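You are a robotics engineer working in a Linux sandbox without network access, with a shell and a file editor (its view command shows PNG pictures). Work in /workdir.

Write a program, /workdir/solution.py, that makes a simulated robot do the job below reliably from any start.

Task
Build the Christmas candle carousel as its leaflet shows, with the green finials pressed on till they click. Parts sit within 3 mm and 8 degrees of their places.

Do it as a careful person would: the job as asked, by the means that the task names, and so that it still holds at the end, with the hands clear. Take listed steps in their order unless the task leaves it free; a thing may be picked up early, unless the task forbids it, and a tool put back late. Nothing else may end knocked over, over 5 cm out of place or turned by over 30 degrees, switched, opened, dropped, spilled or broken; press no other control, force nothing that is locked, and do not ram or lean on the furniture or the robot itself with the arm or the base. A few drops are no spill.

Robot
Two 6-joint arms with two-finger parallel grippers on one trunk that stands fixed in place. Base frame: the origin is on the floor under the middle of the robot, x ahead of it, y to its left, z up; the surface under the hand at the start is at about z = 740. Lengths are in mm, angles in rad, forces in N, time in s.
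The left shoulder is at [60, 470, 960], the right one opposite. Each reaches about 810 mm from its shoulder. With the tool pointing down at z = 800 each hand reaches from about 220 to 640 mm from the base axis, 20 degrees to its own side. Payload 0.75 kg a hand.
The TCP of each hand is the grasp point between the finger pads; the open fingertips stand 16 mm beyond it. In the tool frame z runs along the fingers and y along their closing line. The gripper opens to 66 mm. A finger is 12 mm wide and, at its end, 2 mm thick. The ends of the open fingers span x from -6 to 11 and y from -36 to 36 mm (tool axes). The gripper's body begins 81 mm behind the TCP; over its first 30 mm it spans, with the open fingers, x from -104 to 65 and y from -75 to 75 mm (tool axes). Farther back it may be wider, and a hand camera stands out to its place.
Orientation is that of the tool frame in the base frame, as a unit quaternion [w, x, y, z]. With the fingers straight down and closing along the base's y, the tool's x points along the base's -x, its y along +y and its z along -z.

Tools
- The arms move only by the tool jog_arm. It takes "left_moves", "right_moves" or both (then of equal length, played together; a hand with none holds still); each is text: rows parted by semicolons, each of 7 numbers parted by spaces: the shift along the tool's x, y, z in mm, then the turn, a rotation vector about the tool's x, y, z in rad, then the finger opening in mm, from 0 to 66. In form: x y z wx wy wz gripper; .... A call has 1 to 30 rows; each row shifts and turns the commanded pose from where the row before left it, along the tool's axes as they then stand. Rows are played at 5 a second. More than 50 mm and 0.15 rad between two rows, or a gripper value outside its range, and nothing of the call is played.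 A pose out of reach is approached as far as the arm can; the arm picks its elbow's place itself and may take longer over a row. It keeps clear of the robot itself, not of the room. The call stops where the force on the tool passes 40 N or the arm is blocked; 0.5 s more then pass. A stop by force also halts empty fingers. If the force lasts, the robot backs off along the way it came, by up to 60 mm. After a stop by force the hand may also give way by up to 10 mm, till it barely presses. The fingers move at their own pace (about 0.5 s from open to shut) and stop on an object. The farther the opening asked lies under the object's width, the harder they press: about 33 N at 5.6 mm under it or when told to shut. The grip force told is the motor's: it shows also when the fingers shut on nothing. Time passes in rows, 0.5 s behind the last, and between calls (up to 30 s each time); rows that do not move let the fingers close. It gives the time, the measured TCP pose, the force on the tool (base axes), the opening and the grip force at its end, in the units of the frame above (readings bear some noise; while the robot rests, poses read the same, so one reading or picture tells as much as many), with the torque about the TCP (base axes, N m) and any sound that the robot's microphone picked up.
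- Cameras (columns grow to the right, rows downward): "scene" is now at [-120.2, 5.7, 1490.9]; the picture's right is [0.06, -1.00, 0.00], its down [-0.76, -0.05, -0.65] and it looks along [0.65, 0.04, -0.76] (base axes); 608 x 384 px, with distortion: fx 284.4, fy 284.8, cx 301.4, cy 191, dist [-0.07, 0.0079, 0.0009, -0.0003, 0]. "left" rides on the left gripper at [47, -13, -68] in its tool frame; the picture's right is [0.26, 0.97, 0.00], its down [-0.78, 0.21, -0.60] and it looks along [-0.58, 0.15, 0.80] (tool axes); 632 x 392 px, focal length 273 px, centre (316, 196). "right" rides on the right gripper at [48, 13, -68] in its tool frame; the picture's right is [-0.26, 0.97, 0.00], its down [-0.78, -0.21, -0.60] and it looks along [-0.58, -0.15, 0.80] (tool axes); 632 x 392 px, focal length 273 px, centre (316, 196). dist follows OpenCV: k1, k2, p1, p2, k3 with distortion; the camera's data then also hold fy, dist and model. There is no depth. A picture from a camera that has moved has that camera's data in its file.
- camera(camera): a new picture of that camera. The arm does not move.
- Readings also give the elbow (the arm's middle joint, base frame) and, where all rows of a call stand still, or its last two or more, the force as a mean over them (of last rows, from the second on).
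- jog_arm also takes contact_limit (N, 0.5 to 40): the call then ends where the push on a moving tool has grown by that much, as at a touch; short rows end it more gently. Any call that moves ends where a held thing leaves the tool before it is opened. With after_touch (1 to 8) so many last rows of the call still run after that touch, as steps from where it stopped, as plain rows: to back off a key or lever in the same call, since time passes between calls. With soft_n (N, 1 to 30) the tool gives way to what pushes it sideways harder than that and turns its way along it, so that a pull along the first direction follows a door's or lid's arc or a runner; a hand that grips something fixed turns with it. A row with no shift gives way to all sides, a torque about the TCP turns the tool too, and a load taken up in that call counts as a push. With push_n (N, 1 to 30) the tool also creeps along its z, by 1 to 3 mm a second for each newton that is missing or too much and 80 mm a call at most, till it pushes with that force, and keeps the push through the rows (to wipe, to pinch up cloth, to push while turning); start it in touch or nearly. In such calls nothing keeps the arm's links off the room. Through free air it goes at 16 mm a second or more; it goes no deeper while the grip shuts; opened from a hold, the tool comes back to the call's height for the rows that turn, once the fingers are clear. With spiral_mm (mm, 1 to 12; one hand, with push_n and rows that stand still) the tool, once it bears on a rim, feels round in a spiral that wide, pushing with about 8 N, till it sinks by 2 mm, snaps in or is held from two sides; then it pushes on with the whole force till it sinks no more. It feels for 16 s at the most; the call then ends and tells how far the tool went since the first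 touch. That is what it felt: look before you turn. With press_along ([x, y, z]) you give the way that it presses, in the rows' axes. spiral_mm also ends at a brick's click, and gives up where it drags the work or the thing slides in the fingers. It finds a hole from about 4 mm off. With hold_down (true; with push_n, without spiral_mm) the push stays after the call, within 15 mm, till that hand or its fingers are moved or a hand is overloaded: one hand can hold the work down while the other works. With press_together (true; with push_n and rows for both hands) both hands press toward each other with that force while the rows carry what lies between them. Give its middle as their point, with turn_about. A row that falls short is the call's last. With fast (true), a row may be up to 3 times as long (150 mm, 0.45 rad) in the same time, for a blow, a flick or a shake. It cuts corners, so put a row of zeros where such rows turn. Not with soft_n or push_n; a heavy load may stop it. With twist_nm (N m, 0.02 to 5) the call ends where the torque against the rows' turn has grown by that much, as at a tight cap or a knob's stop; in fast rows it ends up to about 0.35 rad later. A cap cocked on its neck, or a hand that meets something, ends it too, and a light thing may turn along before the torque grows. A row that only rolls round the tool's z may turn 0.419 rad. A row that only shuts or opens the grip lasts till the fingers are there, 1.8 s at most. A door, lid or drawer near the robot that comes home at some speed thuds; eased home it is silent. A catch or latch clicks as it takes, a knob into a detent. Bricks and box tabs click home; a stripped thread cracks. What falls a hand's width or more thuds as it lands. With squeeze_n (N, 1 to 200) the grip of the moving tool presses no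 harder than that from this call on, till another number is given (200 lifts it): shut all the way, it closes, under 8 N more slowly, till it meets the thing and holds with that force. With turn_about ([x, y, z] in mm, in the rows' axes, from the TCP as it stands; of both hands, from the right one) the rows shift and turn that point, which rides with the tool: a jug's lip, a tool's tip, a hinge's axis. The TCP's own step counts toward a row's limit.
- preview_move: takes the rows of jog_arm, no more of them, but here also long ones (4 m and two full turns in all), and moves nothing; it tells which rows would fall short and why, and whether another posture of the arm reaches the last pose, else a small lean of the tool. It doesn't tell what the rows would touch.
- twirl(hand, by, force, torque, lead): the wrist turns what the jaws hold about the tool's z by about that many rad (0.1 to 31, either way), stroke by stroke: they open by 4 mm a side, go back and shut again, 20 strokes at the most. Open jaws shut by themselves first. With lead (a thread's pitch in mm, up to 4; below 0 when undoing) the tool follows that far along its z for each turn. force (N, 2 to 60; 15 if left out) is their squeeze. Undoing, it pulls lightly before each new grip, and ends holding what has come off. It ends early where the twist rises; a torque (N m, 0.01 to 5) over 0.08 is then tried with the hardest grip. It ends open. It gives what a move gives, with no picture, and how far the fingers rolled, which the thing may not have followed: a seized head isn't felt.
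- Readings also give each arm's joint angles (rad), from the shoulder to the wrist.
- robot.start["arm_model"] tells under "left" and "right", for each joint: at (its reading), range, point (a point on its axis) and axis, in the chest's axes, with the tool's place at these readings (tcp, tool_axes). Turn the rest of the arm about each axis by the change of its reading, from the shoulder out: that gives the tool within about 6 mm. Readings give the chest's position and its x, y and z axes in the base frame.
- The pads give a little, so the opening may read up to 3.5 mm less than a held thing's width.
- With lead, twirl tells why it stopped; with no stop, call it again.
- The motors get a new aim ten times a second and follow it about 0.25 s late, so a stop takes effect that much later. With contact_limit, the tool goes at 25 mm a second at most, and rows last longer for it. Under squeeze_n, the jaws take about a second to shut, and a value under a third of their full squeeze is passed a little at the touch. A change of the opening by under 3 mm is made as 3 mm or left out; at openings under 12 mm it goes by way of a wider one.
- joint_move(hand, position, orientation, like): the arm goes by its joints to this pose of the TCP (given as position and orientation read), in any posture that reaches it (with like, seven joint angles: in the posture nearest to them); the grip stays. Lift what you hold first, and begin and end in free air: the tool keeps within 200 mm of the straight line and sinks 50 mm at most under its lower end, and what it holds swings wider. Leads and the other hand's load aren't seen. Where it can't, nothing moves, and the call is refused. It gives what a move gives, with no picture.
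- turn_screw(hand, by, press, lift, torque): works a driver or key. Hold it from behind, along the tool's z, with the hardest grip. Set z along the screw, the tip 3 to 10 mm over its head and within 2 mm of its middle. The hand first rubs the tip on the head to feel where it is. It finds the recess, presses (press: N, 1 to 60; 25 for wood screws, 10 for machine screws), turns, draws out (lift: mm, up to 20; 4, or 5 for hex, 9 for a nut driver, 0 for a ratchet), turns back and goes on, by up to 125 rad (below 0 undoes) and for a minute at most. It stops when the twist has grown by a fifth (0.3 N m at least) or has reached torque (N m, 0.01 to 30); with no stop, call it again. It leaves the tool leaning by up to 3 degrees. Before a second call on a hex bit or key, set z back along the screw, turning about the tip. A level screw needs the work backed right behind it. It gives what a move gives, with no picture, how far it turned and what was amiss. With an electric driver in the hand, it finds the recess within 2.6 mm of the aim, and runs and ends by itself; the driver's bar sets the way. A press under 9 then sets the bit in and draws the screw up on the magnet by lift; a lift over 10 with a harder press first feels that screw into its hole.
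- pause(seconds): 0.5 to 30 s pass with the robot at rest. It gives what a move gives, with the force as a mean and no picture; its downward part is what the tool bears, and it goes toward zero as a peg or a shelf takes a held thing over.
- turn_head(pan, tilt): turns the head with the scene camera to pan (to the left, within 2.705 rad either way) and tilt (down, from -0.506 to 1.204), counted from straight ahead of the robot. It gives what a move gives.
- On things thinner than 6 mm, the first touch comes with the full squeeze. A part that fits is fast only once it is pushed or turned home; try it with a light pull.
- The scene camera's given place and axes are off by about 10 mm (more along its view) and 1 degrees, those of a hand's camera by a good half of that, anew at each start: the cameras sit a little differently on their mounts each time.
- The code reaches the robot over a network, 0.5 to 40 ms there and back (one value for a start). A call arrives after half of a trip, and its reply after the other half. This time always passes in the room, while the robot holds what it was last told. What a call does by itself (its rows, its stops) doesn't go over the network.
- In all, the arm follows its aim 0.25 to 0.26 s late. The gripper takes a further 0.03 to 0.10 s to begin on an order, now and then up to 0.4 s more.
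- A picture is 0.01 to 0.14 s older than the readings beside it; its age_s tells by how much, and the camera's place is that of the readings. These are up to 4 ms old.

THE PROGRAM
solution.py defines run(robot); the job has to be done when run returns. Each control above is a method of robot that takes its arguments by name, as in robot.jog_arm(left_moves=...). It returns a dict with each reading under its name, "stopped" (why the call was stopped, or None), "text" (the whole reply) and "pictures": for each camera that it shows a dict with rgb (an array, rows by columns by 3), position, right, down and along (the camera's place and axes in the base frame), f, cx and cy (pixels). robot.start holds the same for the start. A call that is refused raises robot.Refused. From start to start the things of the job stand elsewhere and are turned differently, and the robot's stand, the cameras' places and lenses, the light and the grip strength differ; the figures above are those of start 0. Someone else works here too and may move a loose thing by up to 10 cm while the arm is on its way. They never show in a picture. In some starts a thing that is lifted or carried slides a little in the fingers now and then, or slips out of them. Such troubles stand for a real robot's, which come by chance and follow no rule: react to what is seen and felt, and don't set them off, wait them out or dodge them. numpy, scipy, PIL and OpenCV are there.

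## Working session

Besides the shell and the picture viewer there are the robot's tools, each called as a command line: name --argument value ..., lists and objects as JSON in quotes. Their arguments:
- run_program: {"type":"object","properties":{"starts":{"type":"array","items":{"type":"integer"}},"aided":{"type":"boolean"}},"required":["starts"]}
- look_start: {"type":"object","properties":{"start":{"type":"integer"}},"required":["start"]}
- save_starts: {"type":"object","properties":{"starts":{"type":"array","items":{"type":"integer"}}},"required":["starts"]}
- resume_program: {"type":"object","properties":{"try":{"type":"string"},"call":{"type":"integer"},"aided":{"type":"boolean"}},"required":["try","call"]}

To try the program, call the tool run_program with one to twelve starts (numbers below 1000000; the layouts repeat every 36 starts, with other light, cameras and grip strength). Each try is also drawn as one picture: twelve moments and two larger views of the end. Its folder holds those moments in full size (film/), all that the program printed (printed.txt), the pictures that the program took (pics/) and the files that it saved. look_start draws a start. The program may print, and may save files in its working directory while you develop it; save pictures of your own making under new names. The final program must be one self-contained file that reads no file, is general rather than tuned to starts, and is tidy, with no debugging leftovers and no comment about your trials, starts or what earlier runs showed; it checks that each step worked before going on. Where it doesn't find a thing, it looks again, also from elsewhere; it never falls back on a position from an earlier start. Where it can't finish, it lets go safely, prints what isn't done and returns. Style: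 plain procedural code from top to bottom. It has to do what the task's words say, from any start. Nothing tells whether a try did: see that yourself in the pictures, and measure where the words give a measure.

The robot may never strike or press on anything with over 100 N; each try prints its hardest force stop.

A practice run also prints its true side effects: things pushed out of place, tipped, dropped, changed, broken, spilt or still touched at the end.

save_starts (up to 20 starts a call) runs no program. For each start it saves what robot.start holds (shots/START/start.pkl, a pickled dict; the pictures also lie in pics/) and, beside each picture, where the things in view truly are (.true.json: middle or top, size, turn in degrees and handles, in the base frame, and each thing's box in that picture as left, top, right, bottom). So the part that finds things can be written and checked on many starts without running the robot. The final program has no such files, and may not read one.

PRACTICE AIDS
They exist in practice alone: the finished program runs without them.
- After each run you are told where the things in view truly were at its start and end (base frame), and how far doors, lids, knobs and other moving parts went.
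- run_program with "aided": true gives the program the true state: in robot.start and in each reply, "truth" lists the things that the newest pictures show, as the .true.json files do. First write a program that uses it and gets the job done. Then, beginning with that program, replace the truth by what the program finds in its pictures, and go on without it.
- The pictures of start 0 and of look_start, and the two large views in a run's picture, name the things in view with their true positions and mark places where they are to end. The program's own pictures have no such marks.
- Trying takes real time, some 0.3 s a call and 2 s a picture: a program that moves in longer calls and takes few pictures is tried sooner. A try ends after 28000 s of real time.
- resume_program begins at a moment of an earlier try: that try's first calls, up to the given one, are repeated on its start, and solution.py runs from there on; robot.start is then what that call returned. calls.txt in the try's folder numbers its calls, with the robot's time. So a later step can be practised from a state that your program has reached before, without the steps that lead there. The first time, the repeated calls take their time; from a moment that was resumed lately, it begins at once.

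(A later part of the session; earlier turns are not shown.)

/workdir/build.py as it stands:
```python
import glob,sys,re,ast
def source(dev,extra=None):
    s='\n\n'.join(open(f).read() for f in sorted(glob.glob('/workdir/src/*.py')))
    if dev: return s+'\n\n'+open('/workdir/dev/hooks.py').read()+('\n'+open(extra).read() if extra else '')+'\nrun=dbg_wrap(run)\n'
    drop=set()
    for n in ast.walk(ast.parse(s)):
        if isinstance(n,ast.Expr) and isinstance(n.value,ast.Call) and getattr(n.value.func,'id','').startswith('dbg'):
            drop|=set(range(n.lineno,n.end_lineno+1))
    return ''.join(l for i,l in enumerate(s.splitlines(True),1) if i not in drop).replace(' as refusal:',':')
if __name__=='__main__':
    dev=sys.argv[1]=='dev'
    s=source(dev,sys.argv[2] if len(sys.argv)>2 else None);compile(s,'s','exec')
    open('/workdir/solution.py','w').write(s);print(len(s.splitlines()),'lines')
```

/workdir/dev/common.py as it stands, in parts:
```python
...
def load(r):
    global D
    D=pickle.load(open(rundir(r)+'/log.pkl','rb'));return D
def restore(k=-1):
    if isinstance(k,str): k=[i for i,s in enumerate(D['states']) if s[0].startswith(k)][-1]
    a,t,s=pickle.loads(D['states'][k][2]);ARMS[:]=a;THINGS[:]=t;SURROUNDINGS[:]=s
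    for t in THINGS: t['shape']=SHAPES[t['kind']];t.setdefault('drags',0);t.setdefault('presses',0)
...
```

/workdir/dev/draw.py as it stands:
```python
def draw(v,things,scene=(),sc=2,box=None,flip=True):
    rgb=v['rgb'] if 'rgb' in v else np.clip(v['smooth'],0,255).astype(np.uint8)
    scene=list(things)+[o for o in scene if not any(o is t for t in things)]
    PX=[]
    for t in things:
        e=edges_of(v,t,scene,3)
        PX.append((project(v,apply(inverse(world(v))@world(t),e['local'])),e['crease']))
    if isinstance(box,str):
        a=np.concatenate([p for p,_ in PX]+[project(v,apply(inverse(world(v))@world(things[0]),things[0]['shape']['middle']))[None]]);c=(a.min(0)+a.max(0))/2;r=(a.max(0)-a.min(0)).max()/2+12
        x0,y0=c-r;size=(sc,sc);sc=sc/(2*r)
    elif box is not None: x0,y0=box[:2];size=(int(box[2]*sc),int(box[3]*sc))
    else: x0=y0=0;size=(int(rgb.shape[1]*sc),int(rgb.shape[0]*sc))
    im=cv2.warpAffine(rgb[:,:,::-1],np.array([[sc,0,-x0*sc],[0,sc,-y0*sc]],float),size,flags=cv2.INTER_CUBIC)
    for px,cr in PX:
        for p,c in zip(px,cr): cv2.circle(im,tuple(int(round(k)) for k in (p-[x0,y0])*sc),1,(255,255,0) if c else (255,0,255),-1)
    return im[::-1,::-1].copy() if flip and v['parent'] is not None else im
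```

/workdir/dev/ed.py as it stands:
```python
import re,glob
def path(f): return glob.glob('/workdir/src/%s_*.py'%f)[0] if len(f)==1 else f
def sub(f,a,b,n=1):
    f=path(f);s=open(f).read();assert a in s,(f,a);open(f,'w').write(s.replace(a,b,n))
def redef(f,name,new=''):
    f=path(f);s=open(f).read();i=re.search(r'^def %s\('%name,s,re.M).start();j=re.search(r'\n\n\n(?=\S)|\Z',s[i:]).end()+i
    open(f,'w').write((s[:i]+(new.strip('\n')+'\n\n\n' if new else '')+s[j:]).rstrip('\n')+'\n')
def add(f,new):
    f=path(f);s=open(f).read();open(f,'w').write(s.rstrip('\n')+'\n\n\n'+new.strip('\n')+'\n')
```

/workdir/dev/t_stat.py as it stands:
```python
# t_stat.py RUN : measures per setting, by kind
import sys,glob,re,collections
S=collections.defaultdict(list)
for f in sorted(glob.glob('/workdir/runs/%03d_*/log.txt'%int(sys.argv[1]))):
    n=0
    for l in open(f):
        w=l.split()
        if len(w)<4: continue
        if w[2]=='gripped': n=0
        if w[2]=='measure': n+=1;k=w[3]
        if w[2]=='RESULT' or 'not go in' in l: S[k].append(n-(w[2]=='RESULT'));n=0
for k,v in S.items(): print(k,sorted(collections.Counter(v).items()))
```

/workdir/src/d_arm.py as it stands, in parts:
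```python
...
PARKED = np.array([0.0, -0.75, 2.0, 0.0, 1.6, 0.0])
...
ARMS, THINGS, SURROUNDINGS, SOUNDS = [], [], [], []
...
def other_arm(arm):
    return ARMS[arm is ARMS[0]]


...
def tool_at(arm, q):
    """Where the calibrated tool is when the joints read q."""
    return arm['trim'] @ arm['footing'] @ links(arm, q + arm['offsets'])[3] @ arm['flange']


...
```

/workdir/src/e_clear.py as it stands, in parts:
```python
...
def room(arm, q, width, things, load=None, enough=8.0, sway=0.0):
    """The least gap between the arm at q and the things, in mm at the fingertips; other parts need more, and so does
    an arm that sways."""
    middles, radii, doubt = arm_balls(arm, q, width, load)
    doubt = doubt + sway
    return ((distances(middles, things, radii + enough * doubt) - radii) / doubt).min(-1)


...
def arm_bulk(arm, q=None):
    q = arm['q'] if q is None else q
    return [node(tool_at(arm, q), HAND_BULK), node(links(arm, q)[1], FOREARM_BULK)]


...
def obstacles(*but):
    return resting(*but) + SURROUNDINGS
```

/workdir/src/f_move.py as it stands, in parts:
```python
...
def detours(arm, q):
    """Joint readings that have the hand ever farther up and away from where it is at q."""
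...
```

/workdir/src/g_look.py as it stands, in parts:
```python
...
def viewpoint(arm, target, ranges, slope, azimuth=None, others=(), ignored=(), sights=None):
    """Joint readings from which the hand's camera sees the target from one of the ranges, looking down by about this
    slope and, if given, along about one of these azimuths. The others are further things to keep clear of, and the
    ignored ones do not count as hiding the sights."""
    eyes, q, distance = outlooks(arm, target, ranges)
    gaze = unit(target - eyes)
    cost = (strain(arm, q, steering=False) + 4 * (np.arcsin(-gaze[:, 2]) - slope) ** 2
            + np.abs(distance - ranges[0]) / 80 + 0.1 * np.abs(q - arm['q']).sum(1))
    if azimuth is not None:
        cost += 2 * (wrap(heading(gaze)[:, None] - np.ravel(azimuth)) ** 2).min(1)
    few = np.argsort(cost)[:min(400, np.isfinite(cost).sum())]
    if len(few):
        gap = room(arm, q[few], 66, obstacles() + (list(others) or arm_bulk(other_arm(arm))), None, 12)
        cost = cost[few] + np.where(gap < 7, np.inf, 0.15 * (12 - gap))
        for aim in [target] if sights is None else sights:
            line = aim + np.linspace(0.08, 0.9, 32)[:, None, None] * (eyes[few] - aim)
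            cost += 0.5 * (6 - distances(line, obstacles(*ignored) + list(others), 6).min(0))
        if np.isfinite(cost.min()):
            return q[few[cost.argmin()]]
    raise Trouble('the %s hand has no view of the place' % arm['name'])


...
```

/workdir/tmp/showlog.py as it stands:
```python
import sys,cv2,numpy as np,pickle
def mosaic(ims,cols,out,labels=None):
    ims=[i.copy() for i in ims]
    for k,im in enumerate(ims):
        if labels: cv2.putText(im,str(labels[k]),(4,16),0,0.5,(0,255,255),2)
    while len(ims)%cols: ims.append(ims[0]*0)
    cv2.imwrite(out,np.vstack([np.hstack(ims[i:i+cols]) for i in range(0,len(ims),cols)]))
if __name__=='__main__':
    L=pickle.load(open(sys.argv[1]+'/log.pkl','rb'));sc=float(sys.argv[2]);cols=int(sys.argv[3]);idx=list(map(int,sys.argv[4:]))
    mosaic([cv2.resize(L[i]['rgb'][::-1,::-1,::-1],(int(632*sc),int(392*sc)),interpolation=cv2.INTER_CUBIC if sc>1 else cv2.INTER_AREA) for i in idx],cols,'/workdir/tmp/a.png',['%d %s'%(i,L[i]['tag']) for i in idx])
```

```bash
cd /workdir && ./lg 0_16 c62 | grep -B6 -A6 "c636" | cut -c1-150 | head -30; ./lg 0_16 | tail -3
```

```text
[c620 v181] plan candle total [inf inf 0.38 inf] direct [inf inf 0.38 inf] pick [0.1 0.1 0.09 0.1] seat [inf 0.23]
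[c620 v181] hold candle right at [414. 18. 759.] lean 1 grasp 12 alpha 30 bent 1 open 30.00 cost 0.15
[c620 v181] hold candle right at [531. -27. 760.] lean 0 grasp 12 alpha 30 bent 1 open 30.00 cost 0.23
[c627 v182] approach candle 0.86 [0.01 -0.21 0.02 -0. -0.01 0.]
[c630 v183] approach candle 0.90 [0.14 -0.17 0.26 -0. -0.01 -0.]
[c632 v183] gripped 13.00 14 [31.02 -0.01 57.34]
[c636 v183] route room left 0.30 [9.8 0.5]
[c636 v183] route room left 0.30 [9.8 0.5]
[c636 v183] route room left 0.30 [9.8 0.5]
[c636 v183] route room left 0.30 [9.8 0.5]
[c637 v184] measure candle 0 0.94 base 0.88 shift [0.1 0.01 -0.29 -0.01 0. -0.] off [0.24 -0.23 28. -0.01 0. 0.] F [0 0 0]
[c639 v185] measure candle 0 0.97 base 0.87 shift [-0. 0.02 0.05 0. 0. 0.] off [-0.09 0.11 17.79 0. 0. -0.] F [0 0 0]
[c641 v186] measure candle 0 0.99 base 0.90 shift [-0.03 0.03 0.09 0. -0. 0.] off [0.11 -0.03 4.16 0. -0. -0.] F [0 0 0]
[c642 v186] down [-0.04 -0.03 -1.1] [0 0 0]
[c645 v187] measure candle 0 0.98 base 0.91 shift [-0.1 0.03 0.08 -0. -0. 0.] off [-0.1 0.03 0.08 -0. -0. -0.] F [0 0 0]
[c645 v187] RESULT candle True 0.89 [-0.1 0.03 0.08 -0. -0. -0.]
[c794 v233] inspect rotor 0.76
[c794 v233] END calls 794 robot s 889.40 real 171.66 cpu 170.77
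[c794 v233] SAVE end
```

```bash
cd /workdir/dev && python3 - <<'E'
from ed import *
sub('g',"""        gap = room(arm, q[few], 66, obstacles() + (list(others) or arm_bulk(other_arm(arm))), None, 12)
""","""        things = obstacles() + list(others) + arm_bulk(other_arm(arm))
        gap = np.min([room(arm, q[few], width, things, None, 12) for width in (arm['width'], 66)], 0)
""")
E
cd .. && python3 build.py dev
```

```text
2113 lines
```

run_program --starts '[112,113,114,115,116,117,118,119,120,121,122,123]'

```text
start 112: the program ran to its end; ended at 1188 s after 901 calls; force stops 0; side effects: none; picture: runs/026_start112/film.png
truly, at the start (base frame, mm): turned pillar middle [586.0, 286.0, 811.0], turned -90.0 degrees; carousel candle middle [532.0, 286.0, 782.0], turned -90.0 degrees; turned pillar middle [586.0, 232.0, 811.0], turned -90.0 degrees; carousel candle middle [532.0, 232.0, 782.0], turned -90.0 degrees; turned pillar middle [586.0, 178.0, 811.0], turned -90.0 degrees; carousel candle middle [532.0, 178.0, 782.0], turned -90.0 degrees; turned pillar middle [586.0, 124.0, 811.0], turned -90.0 degrees; carousel candle middle [532.0, 124.0, 782.0], turned -90.0 degrees; carol singer middle [505.0, 348.0, 749.0], turned 1.0 degrees; carol singer middle [488.0, 266.0, 783.0], turned 12.0 degrees; carol singer middle [458.0, 117.0, 783.0], turned 76.0 degrees; carousel platform middle [572.0, -256.0, 831.0], turned -88.0 degrees; red top cross middle [378.0, -316.0, 769.0], turned 29.0 degrees; wooden rotor middle [581.0, -455.0, 776.0], turned -175.0 degrees; green finial middle [461.0, 371.0, 748.0], turned -180.0 degrees; green finial middle [436.0, 251.0, 766.0], turned -101.0 degrees
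truly, at the end (base frame, mm): turned pillar middle [561.0, -72.0, 826.0], turned -152.0 degrees; carousel candle middle [532.0, 286.0, 782.0], turned -90.0 degrees; turned pillar middle [463.0, -108.0, 827.0], turned -23.0 degrees; carousel candle middle [532.0, 232.0, 782.0], turned -90.0 degrees; turned pillar middle [525.0, 26.0, 827.0], turned -105.0 degrees; carousel candle middle [532.0, 178.0, 782.0], turned -90.0 degrees; turned pillar middle [428.0, -10.0, 826.0], turned -108.0 degrees; carousel candle middle [532.0, 124.0, 782.0], turned -90.0 degrees; carol singer middle [470.0, -21.0, 805.0], turned -81.0 degrees; carol singer middle [523.0, -29.0, 805.0], turned -101.0 degrees; carol singer middle [490.0, -72.0, 805.0], turned 149.0 degrees; carousel platform middle [494.0, -41.0, 846.0], turned -8.0 degrees; red top cross middle [494.0, -41.0, 884.0], turned 110.0 degrees; wooden rotor middle [581.0, -455.0, 776.0], turned -175.0 degrees; green finial middle [526.0, 26.0, 894.0], turned 61.0 degrees; green finial middle [561.0, -72.0, 894.0], turned 95.0 degrees
Stopped because there is no way to set a finial.
Not done: finial, 3 of 4 in place.
Not done: candle, 0 of 4 in place.
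Not done: rotor, 0 of 1 in place.
[c901 v234] END calls 901 robot s 1188.10 real 1861.62 cpu 201.75

start 113: the program ran to its end; ended at 847 s after 702 calls; force stops 0; side effects: none; picture: runs/026_start113/film.png
truly, at the start (base frame, mm): turned pillar middle [486.0, 336.0, 811.0], turned -90.0 degrees; carousel candle middle [432.0, 336.0, 782.0], turned -90.0 degrees; turned pillar middle [486.0, 282.0, 811.0], turned -90.0 degrees; carousel candle middle [432.0, 282.0, 782.0], turned -90.0 degrees; turned pillar middle [486.0, 228.0, 811.0], turned -90.0 degrees; carousel candle middle [432.0, 228.0, 782.0], turned -90.0 degrees; turned pillar middle [486.0, 174.0, 811.0], turned -90.0 degrees; carousel candle middle [432.0, 174.0, 782.0], turned -90.0 degrees; carol singer middle [318.0, 230.0, 783.0], turned 84.0 degrees; carol singer middle [364.0, 267.0, 783.0], turned 60.0 degrees; carol singer middle [379.0, 158.0, 783.0], turned 18.0 degrees; carousel platform middle [497.0, -192.0, 831.0], turned -83.0 degrees; red top cross middle [302.0, -257.0, 769.0], turned -26.0 degrees; wooden rotor middle [523.0, -377.0, 776.0], turned 22.0 degrees; green finial middle [369.0, 388.0, 748.0], turned 88.0 degrees; green finial middle [453.0, 374.0, 748.0], turned 83.0 degrees
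truly, at the end (base frame, mm): turned pillar middle [372.0, -58.0, 826.0], turned -51.0 degrees; carousel candle middle [432.0, 336.0, 782.0], turned -90.0 degrees; turned pillar middle [426.0, 80.0, 827.0], turned -87.0 degrees; carousel candle middle [432.0, 282.0, 782.0], turned -90.0 degrees; turned pillar middle [331.0, 37.0, 826.0], turned -135.0 degrees; carousel candle middle [432.0, 228.0, 782.0], turned -90.0 degrees; turned pillar middle [468.0, -16.0, 826.0], turned 160.0 degrees; carousel candle middle [432.0, 174.0, 782.0], turned -90.0 degrees; carol singer middle [380.0, -14.0, 805.0], turned 25.0 degrees; carol singer middle [386.0, 39.0, 805.0], turned -102.0 degrees; carol singer middle [430.0, 8.0, 805.0], turned -148.0 degrees; carousel platform middle [399.0, 11.0, 846.0], turned -36.0 degrees; red top cross middle [399.0, 11.0, 884.0], turned -66.0 degrees; wooden rotor middle [523.0, -377.0, 776.0], turned 22.0 degrees; green finial middle [372.0, -58.0, 895.0], turned 44.0 degrees; green finial middle [453.0, 374.0, 748.0], turned 83.0 degrees
Stopped because there is no free way for the left arm.
Not done: finial, 2 of 4 in place.
Not done: candle, 0 of 4 in place.
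Not done: rotor, 0 of 1 in place.
Not done: only 1 of the finials clicked.
[c702 v188] END calls 702 robot s 846.60 real 1346.64 cpu 124.48

start 114: the program ran to its end; ended at 1234 s after 1026 calls; force stops 0; side effects: none; picture: runs/026_start114/film.png
truly, at the start (base frame, mm): turned pillar middle [514.0, 422.0, 811.0], turned -98.0 degrees; carousel candle middle [461.0, 429.0, 782.0], turned -98.0 degrees; turned pillar middle [507.0, 368.0, 811.0], turned -98.0 degrees; carousel candle middle [454.0, 376.0, 782.0], turned -98.0 degrees; turned pillar middle [500.0, 315.0, 811.0], turned -98.0 degrees; carousel candle middle [446.0, 322.0, 782.0], turned -98.0 degrees; turned pillar middle [493.0, 261.0, 811.0], turned -98.0 degrees; carousel candle middle [439.0, 269.0, 782.0], turned -98.0 degrees; carol singer middle [365.0, 538.0, 749.0], turned 119.0 degrees; carol singer middle [549.0, 404.0, 765.0], turned -141.0 degrees; carol singer middle [329.0, 395.0, 783.0], turned -32.0 degrees; carousel platform middle [537.0, -100.0, 831.0], turned -85.0 degrees; red top cross middle [338.0, -164.0, 769.0], turned 145.0 degrees; wooden rotor middle [571.0, -302.0, 776.0], turned 57.0 degrees; green finial middle [337.0, 502.0, 748.0], turned 88.0 degrees; green finial middle [408.0, 263.0, 766.0], turned -121.0 degrees
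truly, at the end (base frame, mm): turned pillar middle [520.0, 85.0, 826.0], turned -110.0 degrees; carousel candle middle [414.0, 191.0, 796.0], turned -126.0 degrees; turned pillar middle [425.0, 41.0, 826.0], turned -58.0 degrees; carousel candle middle [531.0, 147.0, 796.0], turned -110.0 degrees; turned pillar middle [476.0, 180.0, 827.0], turned -87.0 degrees; carousel candle middle [370.0, 74.0, 796.0], turned -80.0 degrees; turned pillar middle [382.0, 136.0, 826.0], turned -177.0 degrees; carousel candle middle [488.0, 30.0, 796.0], turned -19.0 degrees; carol singer middle [425.0, 128.0, 805.0], turned 0.0 degrees; carol singer middle [478.0, 125.0, 805.0], turned -96.0 degrees; carol singer middle [449.0, 80.0, 805.0], turned 138.0 degrees; carousel platform middle [451.0, 111.0, 846.0], turned -3.0 degrees; red top cross middle [451.0, 110.0, 884.0], turned 115.0 degrees; wooden rotor middle [451.0, 111.0, 933.0], turned 147.0 degrees; green finial middle [382.0, 136.0, 894.0], turned -72.0 degrees; green finial middle [425.0, 41.0, 894.0], turned -163.0 degrees
[c1026 v264] END calls 1026 robot s 1234.40 real 2015.05 cpu 168.70

start 115: the program ran to its end; ended at 1201 s after 997 calls; force stops 0; side effects: none; picture: runs/026_start115/film.png
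truly, at the start (base frame, mm): turned pillar middle [570.0, 277.0, 811.0], turned -98.0 degrees; carousel candle middle [517.0, 284.0, 782.0], turned -98.0 degrees; turned pillar middle [563.0, 223.0, 811.0], turned -98.0 degrees; carousel candle middle [509.0, 231.0, 782.0], turned -98.0 degrees; turned pillar middle [555.0, 170.0, 811.0], turned -98.0 degrees; carousel candle middle [502.0, 177.0, 782.0], turned -98.0 degrees; turned pillar middle [548.0, 116.0, 811.0], turned -98.0 degrees; carousel candle middle [494.0, 124.0, 782.0], turned -98.0 degrees; carol singer middle [343.0, 211.0, 749.0], turned -96.0 degrees; carol singer middle [452.0, 211.0, 783.0], turned -98.0 degrees; carol singer middle [424.0, 75.0, 749.0], turned -17.0 degrees; carousel platform middle [541.0, -246.0, 831.0], turned -84.0 degrees; red top cross middle [373.0, -283.0, 769.0], turned -84.0 degrees; wooden rotor middle [515.0, -443.0, 777.0], turned 169.0 degrees; green finial middle [472.0, 313.0, 766.0], turned -56.0 degrees; green finial middle [417.0, 278.0, 766.0], turned 69.0 degrees
truly, at the end (base frame, mm): turned pillar middle [530.0, -102.0, 827.0], turned -161.0 degrees; carousel candle middle [431.0, 12.0, 796.0], turned -159.0 degrees; turned pillar middle [493.0, -4.0, 826.0], turned -122.0 degrees; carousel candle middle [380.0, -103.0, 796.0], turned -175.0 degrees; turned pillar middle [396.0, -41.0, 827.0], turned -126.0 degrees; carousel candle middle [547.0, -40.0, 796.0], turned 139.0 degrees; turned pillar middle [432.0, -138.0, 826.0], turned -175.0 degrees; carousel candle middle [494.0, -155.0, 796.0], turned -15.0 degrees; carol singer middle [439.0, -53.0, 805.0], turned 20.0 degrees; carol singer middle [459.0, -102.0, 805.0], turned -56.0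 degrees; carol singer middle [492.0, -60.0, 805.0], turned -109.0 degrees; carousel platform middle [463.0, -71.0, 846.0], turned -8.0 degrees; red top cross middle [463.0, -72.0, 884.0], turned -159.0 degrees; wooden rotor middle [464.0, -72.0, 933.0], turned -127.0 degrees; green finial middle [530.0, -102.0, 894.0], turned 80.0 degrees; green finial middle [432.0, -138.0, 894.0], turned 126.0 degrees
[c997 v265] END calls 997 robot s 1201.10 real 1949.08 cpu 150.36

start 116: the program ran to its end; ended at 1160 s after 968 calls; force stops 0; side effects: none; picture: runs/026_start116/film.png
truly, at the start (base frame, mm): turned pillar middle [586.0, 336.0, 811.0], turned -90.0 degrees; carousel candle middle [532.0, 336.0, 782.0], turned -90.0 degrees; turned pillar middle [586.0, 282.0, 811.0], turned -90.0 degrees; carousel candle middle [532.0, 282.0, 782.0], turned -90.0 degrees; turned pillar middle [586.0, 228.0, 811.0], turned -90.0 degrees; carousel candle middle [532.0, 228.0, 782.0], turned -90.0 degrees; turned pillar middle [586.0, 174.0, 811.0], turned -90.0 degrees; carousel candle middle [532.0, 174.0, 782.0], turned -90.0 degrees; carol singer middle [475.0, 281.0, 783.0], turned 140.0 degrees; carol singer middle [455.0, 166.0, 783.0], turned -63.0 degrees; carol singer middle [463.0, 240.0, 783.0], turned 117.0 degrees; carousel platform middle [595.0, -191.0, 831.0], turned -88.0 degrees; red top cross middle [397.0, -242.0, 769.0], turned -91.0 degrees; wooden rotor middle [565.0, -330.0, 776.0], turned -88.0 degrees; green finial middle [464.0, 430.0, 748.0], turned 134.0 degrees; green finial middle [500.0, 384.0, 748.0], turned 89.0 degrees
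truly, at the end (base frame, mm): turned pillar middle [526.0, 79.0, 826.0], turned -113.0 degrees; carousel candle middle [464.0, 94.0, 796.0], turned -156.0 degrees; turned pillar middle [430.0, 40.0, 826.0], turned -123.0 degrees; carousel candle middle [415.0, -22.0, 796.0], turned -90.0 degrees; turned pillar middle [469.0, -57.0, 826.0], turned -123.0 degrees; carousel candle middle [580.0, 44.0, 796.0], turned 145.0 degrees; turned pillar middle [565.0, -18.0, 826.0], turned 150.0 degrees; carousel candle middle [531.0, -71.0, 796.0], turned 0.0 degrees; carol singer middle [473.0, 30.0, 805.0], turned 56.0 degrees; carol singer middle [493.0, -19.0, 805.0], turned -75.0 degrees; carol singer middle [526.0, 23.0, 805.0], turned 4.0 degrees; carousel platform middle [498.0, 11.0, 846.0], turned -7.0 degrees; red top cross middle [497.0, 12.0, 884.0], turned 22.0 degrees; wooden rotor middle [497.0, 11.0, 933.0], turned 9.0 degrees; green finial middle [526.0, 79.0, 894.0], turned 90.0 degrees; green finial middle [430.0, 40.0, 894.0], turned -12.0 degrees
[c968 v275] END calls 968 robot s 1160.30 real 1975.14 cpu 157.68

start 117: the program ran to its end; ended at 1196 s after 964 calls; force stops 0; side effects: none; picture: runs/026_start117/film.png
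truly, at the start (base frame, mm): turned pillar middle [447.0, 436.0, 811.0], turned -86.0 degrees; carousel candle middle [393.0, 433.0, 782.0], turned -86.0 degrees; turned pillar middle [450.0, 382.0, 811.0], turned -86.0 degrees; carousel candle middle [396.0, 379.0, 782.0], turned -86.0 degrees; turned pillar middle [454.0, 329.0, 811.0], turned -86.0 degrees; carousel candle middle [400.0, 325.0, 782.0], turned -86.0 degrees; turned pillar middle [457.0, 275.0, 811.0], turned -86.0 degrees; carousel candle middle [404.0, 271.0, 782.0], turned -86.0 degrees; carol singer middle [341.0, 402.0, 783.0], turned -86.0 degrees; carol singer middle [290.0, 381.0, 783.0], turned -143.0 degrees; carousel platform middle [487.0, -98.0, 831.0], turned -89.0 degrees; red top cross middle [317.0, -122.0, 769.0], turned -89.0 degrees; wooden rotor middle [496.0, -273.0, 776.0], turned 73.0 degrees; green finial middle [301.0, 514.0, 748.0], turned 154.0 degrees; green finial middle [342.0, 255.0, 766.0], turned 157.0 degrees; green finial middle [277.0, 341.0, 766.0], turned -61.0 degrees
truly, at the end (base frame, mm): turned pillar middle [470.0, 80.0, 826.0], turned 168.0 degrees; carousel candle middle [364.0, 186.0, 796.0], turned 168.0 degrees; turned pillar middle [376.0, 36.0, 826.0], turned -67.0 degrees; carousel candle middle [439.0, 25.0, 796.0], turned -42.0 degrees; turned pillar middle [426.0, 174.0, 826.0], turned -103.0 degrees; carousel candle middle [321.0, 67.0, 796.0], turned 10.0 degrees; turned pillar middle [332.0, 130.0, 826.0], turned -113.0 degrees; carousel candle middle [482.0, 143.0, 796.0], turned -150.0 degrees; carol singer middle [430.0, 118.0, 805.0], turned 64.0 degrees; carol singer middle [376.0, 123.0, 805.0], turned -114.0 degrees;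 carol singer middle [399.0, 75.0, 805.0], turned -176.0 degrees; carousel platform middle [402.0, 105.0, 846.0], turned -125.0 degrees; red top cross middle [401.0, 105.0, 884.0], turned -65.0 degrees; wooden rotor middle [402.0, 105.0, 933.0], turned -155.0 degrees; green finial middle [426.0, 174.0, 894.0], turned 76.0 degrees; green finial middle [332.0, 130.0, 894.0], turned -110.0 degrees
[c964 v251] END calls 964 robot s 1196.00 real 1900.52 cpu 134.78

start 118: the program ran to its end; ended at 1424 s after 1183 calls; force stops 0; side effects: none; picture: runs/026_start118/film.png
truly, at the start (base frame, mm): turned pillar middle [586.0, 336.0, 811.0], turned -90.0 degrees; carousel candle middle [532.0, 336.0, 782.0], turned -90.0 degrees; turned pillar middle [586.0, 282.0, 811.0], turned -90.0 degrees; carousel candle middle [532.0, 282.0, 782.0], turned -90.0 degrees; turned pillar middle [586.0, 228.0, 811.0], turned -90.0 degrees; carousel candle middle [532.0, 228.0, 782.0], turned -90.0 degrees; turned pillar middle [586.0, 174.0, 811.0], turned -90.0 degrees; carousel candle middle [532.0, 174.0, 782.0], turned -90.0 degrees; carol singer middle [626.0, 302.0, 765.0], turned -133.0 degrees; carol singer middle [456.0, 197.0, 783.0], turned -80.0 degrees; carol singer middle [454.0, 116.0, 749.0], turned 0.0 degrees; carousel platform middle [586.0, -214.0, 831.0], turned -93.0 degrees; red top cross middle [415.0, -224.0, 769.0], turned -93.0 degrees; wooden rotor middle [543.0, -349.0, 776.0], turned -93.0 degrees; green finial middle [436.0, 391.0, 748.0], turned 152.0 degrees; green finial middle [479.0, 268.0, 766.0], turned -86.0 degrees
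truly, at the end (base frame, mm): turned pillar middle [523.0, 73.0, 826.0], turned -117.0 degrees; carousel candle middle [578.0, 42.0, 796.0], turned -163.0 degrees; turned pillar middle [429.0, 29.0, 826.0], turned -115.0 degrees; carousel candle middle [417.0, -34.0, 796.0], turned -28.0 degrees; turned pillar middle [473.0, -65.0, 826.0], turned -124.0 degrees; carousel candle middle [460.0, 85.0, 796.0], turned -103.0 degrees; turned pillar middle [567.0, -21.0, 826.0], turned 174.0 degrees; carousel candle middle [536.0, -77.0, 796.0], turned -20.0 degrees; carol singer middle [473.0, 22.0, 805.0], turned -143.0 degrees; carol singer middle [494.0, -27.0, 805.0], turned -137.0 degrees; carol singer middle [526.0, 16.0, 805.0], turned 45.0 degrees; carousel platform middle [498.0, 4.0, 846.0], turned -126.0 degrees; red top cross middle [498.0, 4.0, 884.0], turned 115.0 degrees; wooden rotor middle [498.0, 4.0, 933.0], turned -21.0 degrees; green finial middle [523.0, 73.0, 894.0], turned 59.0 degrees; green finial middle [473.0, -65.0, 894.0], turned 159.0 degrees
[c1183 v318] END calls 1183 robot s 1424.00 real 2287.48 cpu 193.39

start 119: the program ran to its end; ended at 1113 s after 937 calls; force stops 1, the hardest at 40 N; side effects: none; picture: runs/026_start119/film.png
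truly, at the start (base frame, mm): turned pillar middle [558.0, 332.0, 811.0], turned -92.0 degrees; carousel candle middle [504.0, 334.0, 782.0], turned -92.0 degrees; turned pillar middle [556.0, 278.0, 811.0], turned -92.0 degrees; carousel candle middle [502.0, 280.0, 782.0], turned -92.0 degrees; turned pillar middle [554.0, 224.0, 811.0], turned -92.0 degrees; carousel candle middle [500.0, 226.0, 782.0], turned -92.0 degrees; turned pillar middle [552.0, 171.0, 811.0], turned -92.0 degrees; carousel candle middle [498.0, 173.0, 782.0], turned -92.0 degrees; carol singer middle [449.0, 309.0, 783.0], turned -92.0 degrees; carol singer middle [392.0, 122.0, 749.0], turned -6.0 degrees; carol singer middle [464.0, 162.0, 783.0], turned -28.0 degrees; carousel platform middle [547.0, -214.0, 831.0], turned -84.0 degrees; red top cross middle [341.0, -262.0, 769.0], turned 89.0 degrees; wooden rotor middle [526.0, -355.0, 776.0], turned -84.0 degrees; green finial middle [350.0, 411.0, 748.0], turned 177.0 degrees; green finial middle [410.0, 271.0, 766.0], turned 54.0 degrees
truly, at the end (base frame, mm): turned pillar middle [426.0, -63.0, 826.0], turned -65.0 degrees; carousel candle middle [414.0, 87.0, 796.0], turned -96.0 degrees; turned pillar middle [477.0, 75.0, 827.0], turned -121.0 degrees; carousel candle middle [533.0, 42.0, 796.0], turned 77.0 degrees; turned pillar middle [383.0, 32.0, 826.0], turned -116.0 degrees; carousel candle middle [371.0, -31.0, 796.0], turned -28.0 degrees; turned pillar middle [520.0, -20.0, 826.0], turned 139.0 degrees; carousel candle middle [488.0, -76.0, 796.0], turned 3.0 degrees; carol singer middle [480.0, 17.0, 805.0], turned 109.0 degrees; carol singer middle [427.0, 25.0, 805.0], turned 34.0 degrees; carol singer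 middle [447.0, -24.0, 805.0], turned -46.0 degrees; carousel platform middle [451.0, 6.0, 846.0], turned -8.0 degrees; red top cross middle [452.0, 6.0, 884.0], turned 25.0 degrees; wooden rotor middle [452.0, 6.0, 933.0], turned -85.0 degrees; green finial middle [477.0, 75.0, 894.0], turned 81.0 degrees; green finial middle [426.0, -63.0, 894.0], turned -162.0 degrees
[c937 v260] END calls 937 robot s 1112.70 real 1906.97 cpu 134.73

start 120: the program ran to its end; ended at 1643 s after 1267 calls; force stops 0; side effects: none; picture: runs/026_start120/film.png
truly, at the start (base frame, mm): turned pillar middle [486.0, 436.0, 811.0], turned -90.0 degrees; carousel candle middle [432.0, 436.0, 782.0], turned -90.0 degrees; turned pillar middle [486.0, 382.0, 811.0], turned -90.0 degrees; carousel candle middle [432.0, 382.0, 782.0], turned -90.0 degrees; turned pillar middle [486.0, 328.0, 811.0], turned -90.0 degrees; carousel candle middle [432.0, 328.0, 782.0], turned -90.0 degrees; turned pillar middle [486.0, 274.0, 811.0], turned -90.0 degrees; carousel candle middle [432.0, 274.0, 782.0], turned -90.0 degrees; carol singer middle [261.0, 369.0, 749.0], turned 71.0 degrees; carol singer middle [358.0, 348.0, 783.0], turned 12.0 degrees; carol singer middle [404.0, 505.0, 749.0], turned -176.0 degrees; carousel platform middle [493.0, -105.0, 831.0], turned -80.0 degrees; red top cross middle [328.0, -153.0, 769.0], turned -80.0 degrees; wooden rotor middle [465.0, -312.0, 776.0], turned -28.0 degrees; green finial middle [336.0, 479.0, 748.0], turned 102.0 degrees; green finial middle [386.0, 420.0, 766.0], turned 101.0 degrees
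truly, at the end (base frame, mm): turned pillar middle [465.0, 83.0, 826.0], turned 151.0 degrees; carousel candle middle [434.0, 27.0, 796.0], turned -58.0 degrees; turned pillar middle [371.0, 39.0, 826.0], turned -66.0 degrees; carousel candle middle [359.0, 189.0, 796.0], turned -104.0 degrees; turned pillar middle [422.0, 178.0, 826.0], turned -102.0 degrees; carousel candle middle [315.0, 71.0, 796.0], turned -76.0 degrees; turned pillar middle [327.0, 134.0, 826.0], turned -113.0 degrees; carousel candle middle [477.0, 146.0, 796.0], turned -171.0 degrees; carol singer middle [424.0, 123.0, 805.0], turned -138.0 degrees; carol singer middle [394.0, 78.0, 805.0], turned -11.0 degrees; carol singer middle [371.0, 126.0, 805.0], turned 11.0 degrees; carousel platform middle [396.0, 109.0, 846.0], turned -3.0 degrees; red top cross middle [396.0, 108.0, 884.0], turned -65.0 degrees; wooden rotor middle [396.0, 109.0, 933.0], turned 101.0 degrees; green finial middle [327.0, 134.0, 894.0], turned 90.0 degrees; green finial middle [465.0, 83.0, 894.0], turned -132.0 degrees
[c1267 v313] END calls 1267 robot s 1642.50 real 2548.53 cpu 205.60

start 121: the program ran to its end; ended at 1550 s after 1295 calls; force stops 1, the hardest at 40 N; side effects: none; picture: runs/026_start121/film.png
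truly, at the start (base frame, mm): turned pillar middle [611.0, 279.0, 811.0], turned -89.0 degrees; carousel candle middle [557.0, 279.0, 782.0], turned -89.0 degrees; turned pillar middle [611.0, 225.0, 811.0], turned -89.0 degrees; carousel candle middle [557.0, 225.0, 782.0], turned -89.0 degrees; turned pillar middle [612.0, 171.0, 811.0], turned -89.0 degrees; carousel candle middle [558.0, 171.0, 782.0], turned -89.0 degrees; turned pillar middle [613.0, 117.0, 811.0], turned -89.0 degrees; carousel candle middle [559.0, 117.0, 782.0], turned -89.0 degrees; carol singer middle [497.0, 192.0, 783.0], turned -13.0 degrees; carol singer middle [453.0, 98.0, 783.0], turned -92.0 degrees; carol singer middle [489.0, 149.0, 783.0], turned 171.0 degrees; carousel platform middle [592.0, -242.0, 831.0], turned -82.0 degrees; red top cross middle [427.0, -286.0, 769.0], turned -82.0 degrees; wooden rotor middle [536.0, -450.0, 776.0], turned -167.0 degrees; green finial middle [486.0, 380.0, 748.0], turned 126.0 degrees; green finial middle [489.0, 224.0, 766.0], turned -97.0 degrees
truly, at the end (base frame, mm): turned pillar middle [572.0, -65.0, 826.0], turned -150.0 degrees; carousel candle middle [462.0, 38.0, 796.0], turned -112.0 degrees; turned pillar middle [525.0, 28.0, 826.0], turned -113.0 degrees; carousel candle middle [557.0, 225.0, 782.0], turned -89.0 degrees; turned pillar middle [433.0, -19.0, 826.0], turned -113.0 degrees; carousel candle middle [543.0, -121.0, 796.0], turned -70.0 degrees; turned pillar middle [479.0, -112.0, 826.0], turned -137.0 degrees; carousel candle middle [559.0, 117.0, 782.0], turned -89.0 degrees; carol singer middle [489.0, -15.0, 805.0], turned 10.0 degrees; carol singer middle [534.0, -44.0, 805.0], turned -17.0 degrees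; carol singer middle [486.0, -68.0, 805.0], turned 141.0 degrees; carousel platform middle [503.0, -43.0, 846.0], turned -34.0 degrees; red top cross middle [502.0, -42.0, 884.0], turned 27.0 degrees; wooden rotor middle [536.0, -450.0, 776.0], turned -167.0 degrees; green finial middle [433.0, -19.0, 894.0], turned -166.0 degrees; green finial middle [525.0, 28.0, 894.0], turned 59.0 degrees
Stopped because there is no way to set a candle.
Not done: candle, 1 of 4 in place.
Not done: rotor, 0 of 1 in place.
[c1295 v372] END calls 1295 robot s 1550.50 real 2588.24 cpu 195.50

start 122: the program ran to its end; ended at 1319 s after 1080 calls; force stops 0; side effects: none; picture: runs/026_start122/film.png
truly, at the start (base frame, mm): turned pillar middle [486.0, 336.0, 811.0], turned -90.0 degrees; carousel candle middle [432.0, 336.0, 782.0], turned -90.0 degrees; turned pillar middle [486.0, 282.0, 811.0], turned -90.0 degrees; carousel candle middle [432.0, 282.0, 782.0], turned -90.0 degrees; turned pillar middle [486.0, 228.0, 811.0], turned -90.0 degrees; carousel candle middle [432.0, 228.0, 782.0], turned -90.0 degrees; turned pillar middle [486.0, 174.0, 811.0], turned -90.0 degrees; carousel candle middle [432.0, 174.0, 782.0], turned -90.0 degrees; carol singer middle [391.0, 116.0, 759.0], turned 40.0 degrees; carol singer middle [400.0, 237.0, 783.0], turned -3.0 degrees; carol singer middle [371.0, 300.0, 783.0], turned 167.0 degrees; carousel platform middle [492.0, -213.0, 831.0], turned -81.0 degrees; red top cross middle [294.0, -254.0, 769.0], turned 22.0 degrees; wooden rotor middle [423.0, -419.0, 776.0], turned -81.0 degrees; green finial middle [372.0, 373.0, 748.0], turned 87.0 degrees; green finial middle [342.0, 250.0, 766.0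], turned 35.0 degrees
truly, at the end (base frame, mm): turned pillar middle [439.0, 51.0, 827.0], turned -115.0 degrees; carousel candle middle [376.0, 65.0, 796.0], turned -177.0 degrees; turned pillar middle [344.0, 10.0, 826.0], turned -149.0 degrees; carousel candle middle [330.0, -52.0, 796.0], turned -95.0 degrees; turned pillar middle [385.0, -85.0, 827.0], turned -122.0 degrees; carousel candle middle [493.0, 19.0, 796.0], turned 89.0 degrees; turned pillar middle [481.0, -44.0, 826.0], turned 103.0 degrees; carousel candle middle [448.0, -98.0, 796.0], turned -6.0 degrees; carol singer middle [399.0, 12.0, 805.0], turned -168.0 degrees; carol singer middle [393.0, -41.0, 805.0], turned -13.0 degrees; carol singer middle [442.0, -20.0, 805.0], turned -3.0 degrees; carousel platform middle [412.0, -16.0, 846.0], turned -36.0 degrees; red top cross middle [412.0, -17.0, 884.0], turned -66.0 degrees; wooden rotor middle [412.0, -16.0, 933.0], turned 24.0 degrees; green finial middle [439.0, 51.0, 894.0], turned 115.0 degrees; green finial middle [385.0, -85.0, 894.0], turned 173.0 degrees
[c1080 v299] END calls 1080 robot s 1318.60 real 2214.27 cpu 170.20

start 123: the program ran to its end; ended at 1249 s after 1038 calls; force stops 0; side effects: none; picture: runs/026_start123/film.png
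truly, at the start (base frame, mm): turned pillar middle [563.0, 270.0, 811.0], turned -92.0 degrees; carousel candle middle [509.0, 272.0, 782.0], turned -92.0 degrees; turned pillar middle [561.0, 217.0, 811.0], turned -92.0 degrees; carousel candle middle [507.0, 218.0, 782.0], turned -92.0 degrees; turned pillar middle [560.0, 163.0, 811.0], turned -92.0 degrees; carousel candle middle [506.0, 164.0, 782.0], turned -92.0 degrees; turned pillar middle [559.0, 109.0, 811.0], turned -92.0 degrees; carousel candle middle [505.0, 110.0, 782.0], turned -92.0 degrees; carol singer middle [429.0, 158.0, 783.0], turned -134.0 degrees; carol singer middle [617.0, 224.0, 749.0], turned 90.0 degrees; carol singer middle [487.0, 310.0, 765.0], turned 131.0 degrees; carousel platform middle [595.0, -250.0, 831.0], turned -79.0 degrees; red top cross middle [397.0, -303.0, 769.0], turned -95.0 degrees; wooden rotor middle [640.0, -434.0, 777.0], turned -90.0 degrees; green finial middle [334.0, 323.0, 748.0], turned 159.0 degrees; green finial middle [374.0, 101.0, 766.0], turned 160.0 degrees
truly, at the end (base frame, mm): turned pillar middle [432.0, -13.0, 826.0], turned -123.0 degrees; carousel candle middle [464.0, 42.0, 796.0], turned -94.0 degrees; turned pillar middle [569.0, -67.0, 826.0], turned -86.0 degrees; carousel candle middle [418.0, -75.0, 796.0], turned -7.0 degrees; turned pillar middle [527.0, 29.0, 826.0], turned -115.0 degrees; carousel candle middle [582.0, -4.0, 796.0], turned 146.0 degrees; turned pillar middle [473.0, -108.0, 826.0], turned -150.0 degrees; carousel candle middle [535.0, -121.0, 796.0], turned -42.0 degrees; carol singer middle [499.0, -70.0, 805.0], turned -89.0 degrees; carol singer middle [474.0, -23.0, 805.0], turned 9.0 degrees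; carol singer middle [528.0, -26.0, 805.0], turned 25.0 degrees; carousel platform middle [500.0, -40.0, 846.0], turned -2.0 degrees; red top cross middle [501.0, -39.0, 884.0], turned 23.0 degrees; wooden rotor middle [500.0, -40.0, 933.0], turned -32.0 degrees; green finial middle [527.0, 29.0, 894.0], turned 122.0 degrees; green finial middle [432.0, -13.0, 894.0], turned -99.0 degrees
[c1038 v287] END calls 1038 robot s 1248.70 real 2113.04 cpu 175.78
```

```bash
cd /workdir; for r in $(seq 112 123); do echo "== $r"; ./lg 26_$r | grep "TROUBLE\|ARRIVAL\|STOPPED\|HEARD.*\(pop\|thud\)\|JOG.*orce" | cut -c1-110 | awk '{k=$3 $4 $5 $6 $7 $8 $9; if(k!=p) print; p=k}' | head -8; done; python3 dev/t_stat.py 26
```

```text
== 112
[c719 v194] TROUBLE there is no way to set a finial
== 113
[c701 v188] TROUBLE there is no free way for the left arm
== 114
[c494 v128] TROUBLE the pillar is not where it was
== 115
[c340 v88] TROUBLE the fingers did not get round the singer
== 116
== 117
== 118
[c630 v172] JM STOPPED stopped (right hand): the held thing left the tool; the commanded pose is now the measu
[c630 v172] TROUBLE the right arm was stopped on its way
[c798 v214] TROUBLE the base is not where it was
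== 119
[c672 v182] JOG left stopped in row 1 (left hand): the force on the tool passed its limit at 40 N (the reading
== 120
[c345 v81] TROUBLE the singer is not where it was
[c826 v205] TROUBLE there is no free way for the left arm
[c907 v221] TROUBLE the base is not where it was
== 121
[c190 v44] JM STOPPED stopped (right hand): the held thing left the tool; the commanded pose is now the measur
[c190 v44] TROUBLE the right arm was stopped on its way
[c722 v194] JOG left stopped in row 1 (left hand): the force on the tool passed its limit at 40 N (the reading
[c861 v226] TROUBLE there is no free way for the left arm
[c1294 v372] TROUBLE there is no way to set a candle
== 122
[c381 v95] ARRIVAL [-0. 0.03 -0. -0.01 -0.01 0.01]
[c382 v95] ARRIVAL then [0. 0. 0. 0. 0. -0.]
[c1019 v281] TROUBLE the rotor does not sit right
== 123
platform [(3, 11), (4, 1)]
singer [(2, 8), (3, 33), (4, 1), (5, 2)]
pillar [(3, 42), (4, 1), (5, 6)]
cross [(5, 12)]
finial [(2, 6), (3, 44), (4, 1)]
candle [(3, 38), (4, 1), (5, 12), (6, 1), (16, 1)]
rotor [(3, 10)]
```

```bash
cd /workdir && ./lg 26_113 | grep -B22 -m1 "TROUBLE there is no free" | cut -c1-150
```

```text
[c664 v176] down [-1.06 1.75 -0.75] [-8.5 9.2 6.5]
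[c668 v178] measure finial 1 0.88 base 0.66 shift [1.44 2.01 -0.67 0.02 -0.02 0.] off [1.45 2.01 -0.67 0.02 -0.02 -0.] F [-1.6 0.5 -8.4]
[c668 v178] RESULT finial True 0.82 [1.45 2.01 -0.67 0.02 -0.02 -0.]
[c668 v178] SAVE s12
[c668 v178] plan finial total [2.84 inf 8.42] direct [2.84 inf 8.42] pick [1.24 inf 2.58] seat [0.41 0.18]
[c668 v178] hold finial left at [339. 206. 766.] lean 98 grasp 44 alpha 67 bent 1 open 32.60 cost 1.24
[c668 v178] hold finial left at [377. -55. 880.] lean 0 grasp 44 alpha 67 bent 1 open 32.60 cost 1.59
[c675 v179] approach finial 0.85 [0.02 0.04 0.02 0. -0. -0.]
[c678 v180] approach finial 0.85 [0.22 0.06 -0.01 0. -0. 0.]
[c682 v180] gripped 15.80 16.60 [8.47 -1.51 12.91]
[c690 v182] measure finial 1 0.75 base 0.86 shift [-0.5 1.49 0.32 0.01 0.01 0.] off [-1.41 0.86 29.03 0.01 0. 0.] F [0. -2.3 2.3]
[c693 v184] measure finial 0 0.69 base 0.90 shift [0.1 0.07 -0. 0. 0. 0.] off [-0.92 0.21 15.72 0.01 0. 0.] F [0.1 -4.7 3.1]
[c696 v186] measure finial 0 0.79 base 0.90 shift [-0.04 0.09 0.08 0.01 -0. 0.] off [-0.22 -0.22 1.48 0.01 0. 0.] F [-1.7 3.3 4.3]
[c697 v186] down [0.45 -0.73 1.48] [-1.3 1.9 4.1]
[c701 v188] measure finial 1 0.87 base 0.89 shift [1.1 0.61 1.29 -0.01 -0.04 -0.05] off [1.07 0.67 1.29 -0.01 -0.04 0.] F [2.6 -16.6 -5.9]
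[c701 v188] RESULT finial True 0.84 [1.07 0.67 1.29 -0.01 -0.04 0.]
[c701 v188] hold knob right at [376. -55. 880.] lean 0 grasp 0 alpha 74 bent 1 open 16.00 cost 0.33
[c701 v188] hold knob right at [376. -55. 880.] lean 0 grasp 0 alpha 74 bent 1 open 16.00 cost 0.33
[c701 v188] route room left 0.30 [8.59 9.8]
[c701 v188] route room left 0.30 [8.59 9.8]
[c701 v188] route room left 0.30 [8.59 9.8]
[c701 v188] route room left 0.30 [8.59 9.8]
[c701 v188] TROUBLE there is no free way for the left arm
```

```bash
cd /workdir/dev && export OMP_NUM_THREADS=1 && cat > t_route.py <<'E'
from common import *
import common
common.dbg=lambda *a: print(*a) if a and a[0] is not False and a[0] is not np.False_ else None
for r,c in (('26_113',701),('26_120',826),('26_121',861)):
    D=load(r);k=[i for i,s in enumerate(D['states']) if s[1]>=c][0];restore(k)
    print(r,[l[:130] for l in D['log'] if l.startswith('[c%d '%c)][-9:-5],[l for l in D['log'] if l.startswith('[c%d '%c) and 'route' in l][:1])
    for a in ARMS: print(a['name'],a['q'],tool_at(a,a['q'])[:3,2:].T.ravel(),a['width'],a['held'] and a['held']['kind'])
    a=ARMS[0];things=obstacles()+arm_bulk(ARMS[1])
    for q in detours(a,a['q'])[1:]:
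        p=np.linspace(a['q'],q,12);print(room(a,p,a['width'],things,a['held'],14).round(),room(a,np.linspace(q,PARKED,30),a['width'],things,a['held'],14).min().round())
E
python3 t_route.py
```

```text
26_113 ['[c701 v188] TROUBLE there is no free way for the left arm', '[c701 v188] route room left 0.30 [8.59 9.8 ]', '[c701 v188] route room left 0.30 [8.59 9.8 ]', '[c701 v188] route room left 0.30 [8.59 9.8 ]'] ['[c701 v188] route room left 0.30 [8.59 9.8 ]']
left [-1.41  0.98  0.88  1.15  1.47 -1.86] [  0.91   0.14  -0.38 328.23 -64.48 912.59] 32.9 None
right [ 0.68  0.72  0.75  0.35  1.81 -1.79] [ -0.28   0.16  -0.95 419.92 -88.4  983.44] 66.0 None
[12. 14. 14. 14. 14. 14. 14. 14. 14. 14. 14. 14.] -7.0
[12. 14. 14. 14. 14. 14. 14. 14. 14. 14. 14. 14.] -8.0
[12. 14. 14. 14. 14. 14. 14. 14. 14. 14. 14. 14.] -9.0
[12. 14. 14. 14. 14. 14. 14. 14. 14. 11.  5.  5.] 1.0
[12. 12.  9.  6.  4.  3.  4.  5.  8. 11. 14. 14.] 4.0
[12. 11.  8.  4.  0. -3. -6. -7. -6. -4. -2. -1.] -1.0
[12. 13. 12. 11.  9.  8.  7.  6.  5.  4.  4.  3.] 3.0
[12. 14. 14. 14. 14. 13.  4. 12. 14. 14. 14. 14.] 14.0
26_120 ['[c826 v205] route room left 0.30 [9.8  0.56]'] ['[c826 v205] route room left 0.30 [9.8  0.56]']
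left [-0.4   0.83  1.15 -1.29  1.52  1.94] [ -0.45  -0.85  -0.28 462.22  86.64 943.75] 25.7 None
right [-0.   -0.75  2.01 -0.    1.6  -0.  ] [   0.26   -0.01   -0.97  235.48 -471.82 1117.79] 65.8 None
[14. 14. 14. 14. 14. 14. 14. 14. 14. 14. 14. 14.] 14.0
[14. 14. 14. 14. 14. 14. 14. 14. 14. 14. 14. 14.] 14.0
[14. 14. 14. 14. 14. 14. 14. 14. 14. 14. 14. 14.] 14.0
[14. 14. 14. 14. 14. 14. 14. 14. 14. 14. 14. 14.] 14.0
[14. 14. 14. 14. 14. 14. 14. 14. 14. 14. 14. 14.] 14.0
[14. 14. 14. 14. 14. 14. 14. 14. 14. 14. 14. 14.] 14.0
[14. 14. 14. 14. 14. 14. 14. 14. 14. 14. 14. 14.] 14.0
[14. 14. 14. 14. 14. 14. 14. 14. 14. 14. 14. 14.] 14.0
26_121 ['[c861 v226] route room left 0.30 [6.32 0.5 ]'] ['[c861 v226] route room left 0.30 [6.32 0.5 ]']
left [-0.3   0.56  2.1   0.34 -0.7  -0.11] [  0.8   -0.47  -0.37 555.03 272.85 838.67] 12.6 candle
right [-0.01 -0.75  1.99  0.01  1.6  -0.01] [   0.25   -0.03   -0.97  234.1  -478.75 1119.42] 29.7 None
[ 9. 11. 13. 14. 14. 14. 14. 14. 14. 14. 14. 14.] 14.0
[ 9. 11. 13. 14. 14. 14. 14. 14. 14. 14. 14. 14.] 14.0
[ 9. 13. 14. 14. 14. 14. 14. 14. 14. 14. 14. 14.] 14.0
[ 9. 14. 14. 14. 14. 14. 14. 14. 14. 14. 14. 14.] 14.0
[ 9. 12. 14. 14. 14. 14. 14. 14. 14. 14. 14. 14.] 14.0
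[ 9. 10. 12. 14. 14. 14. 14. 14. 14. 14. 14. 14.] 14.0
[ 9. 11. 12. 14. 14. 14. 14. 14. 14. 14. 14. 14.] 14.0
[ 9. 14. 14. 14. 14. 14. 14. 14. 14. 14. 14. 14.] 14.0
```

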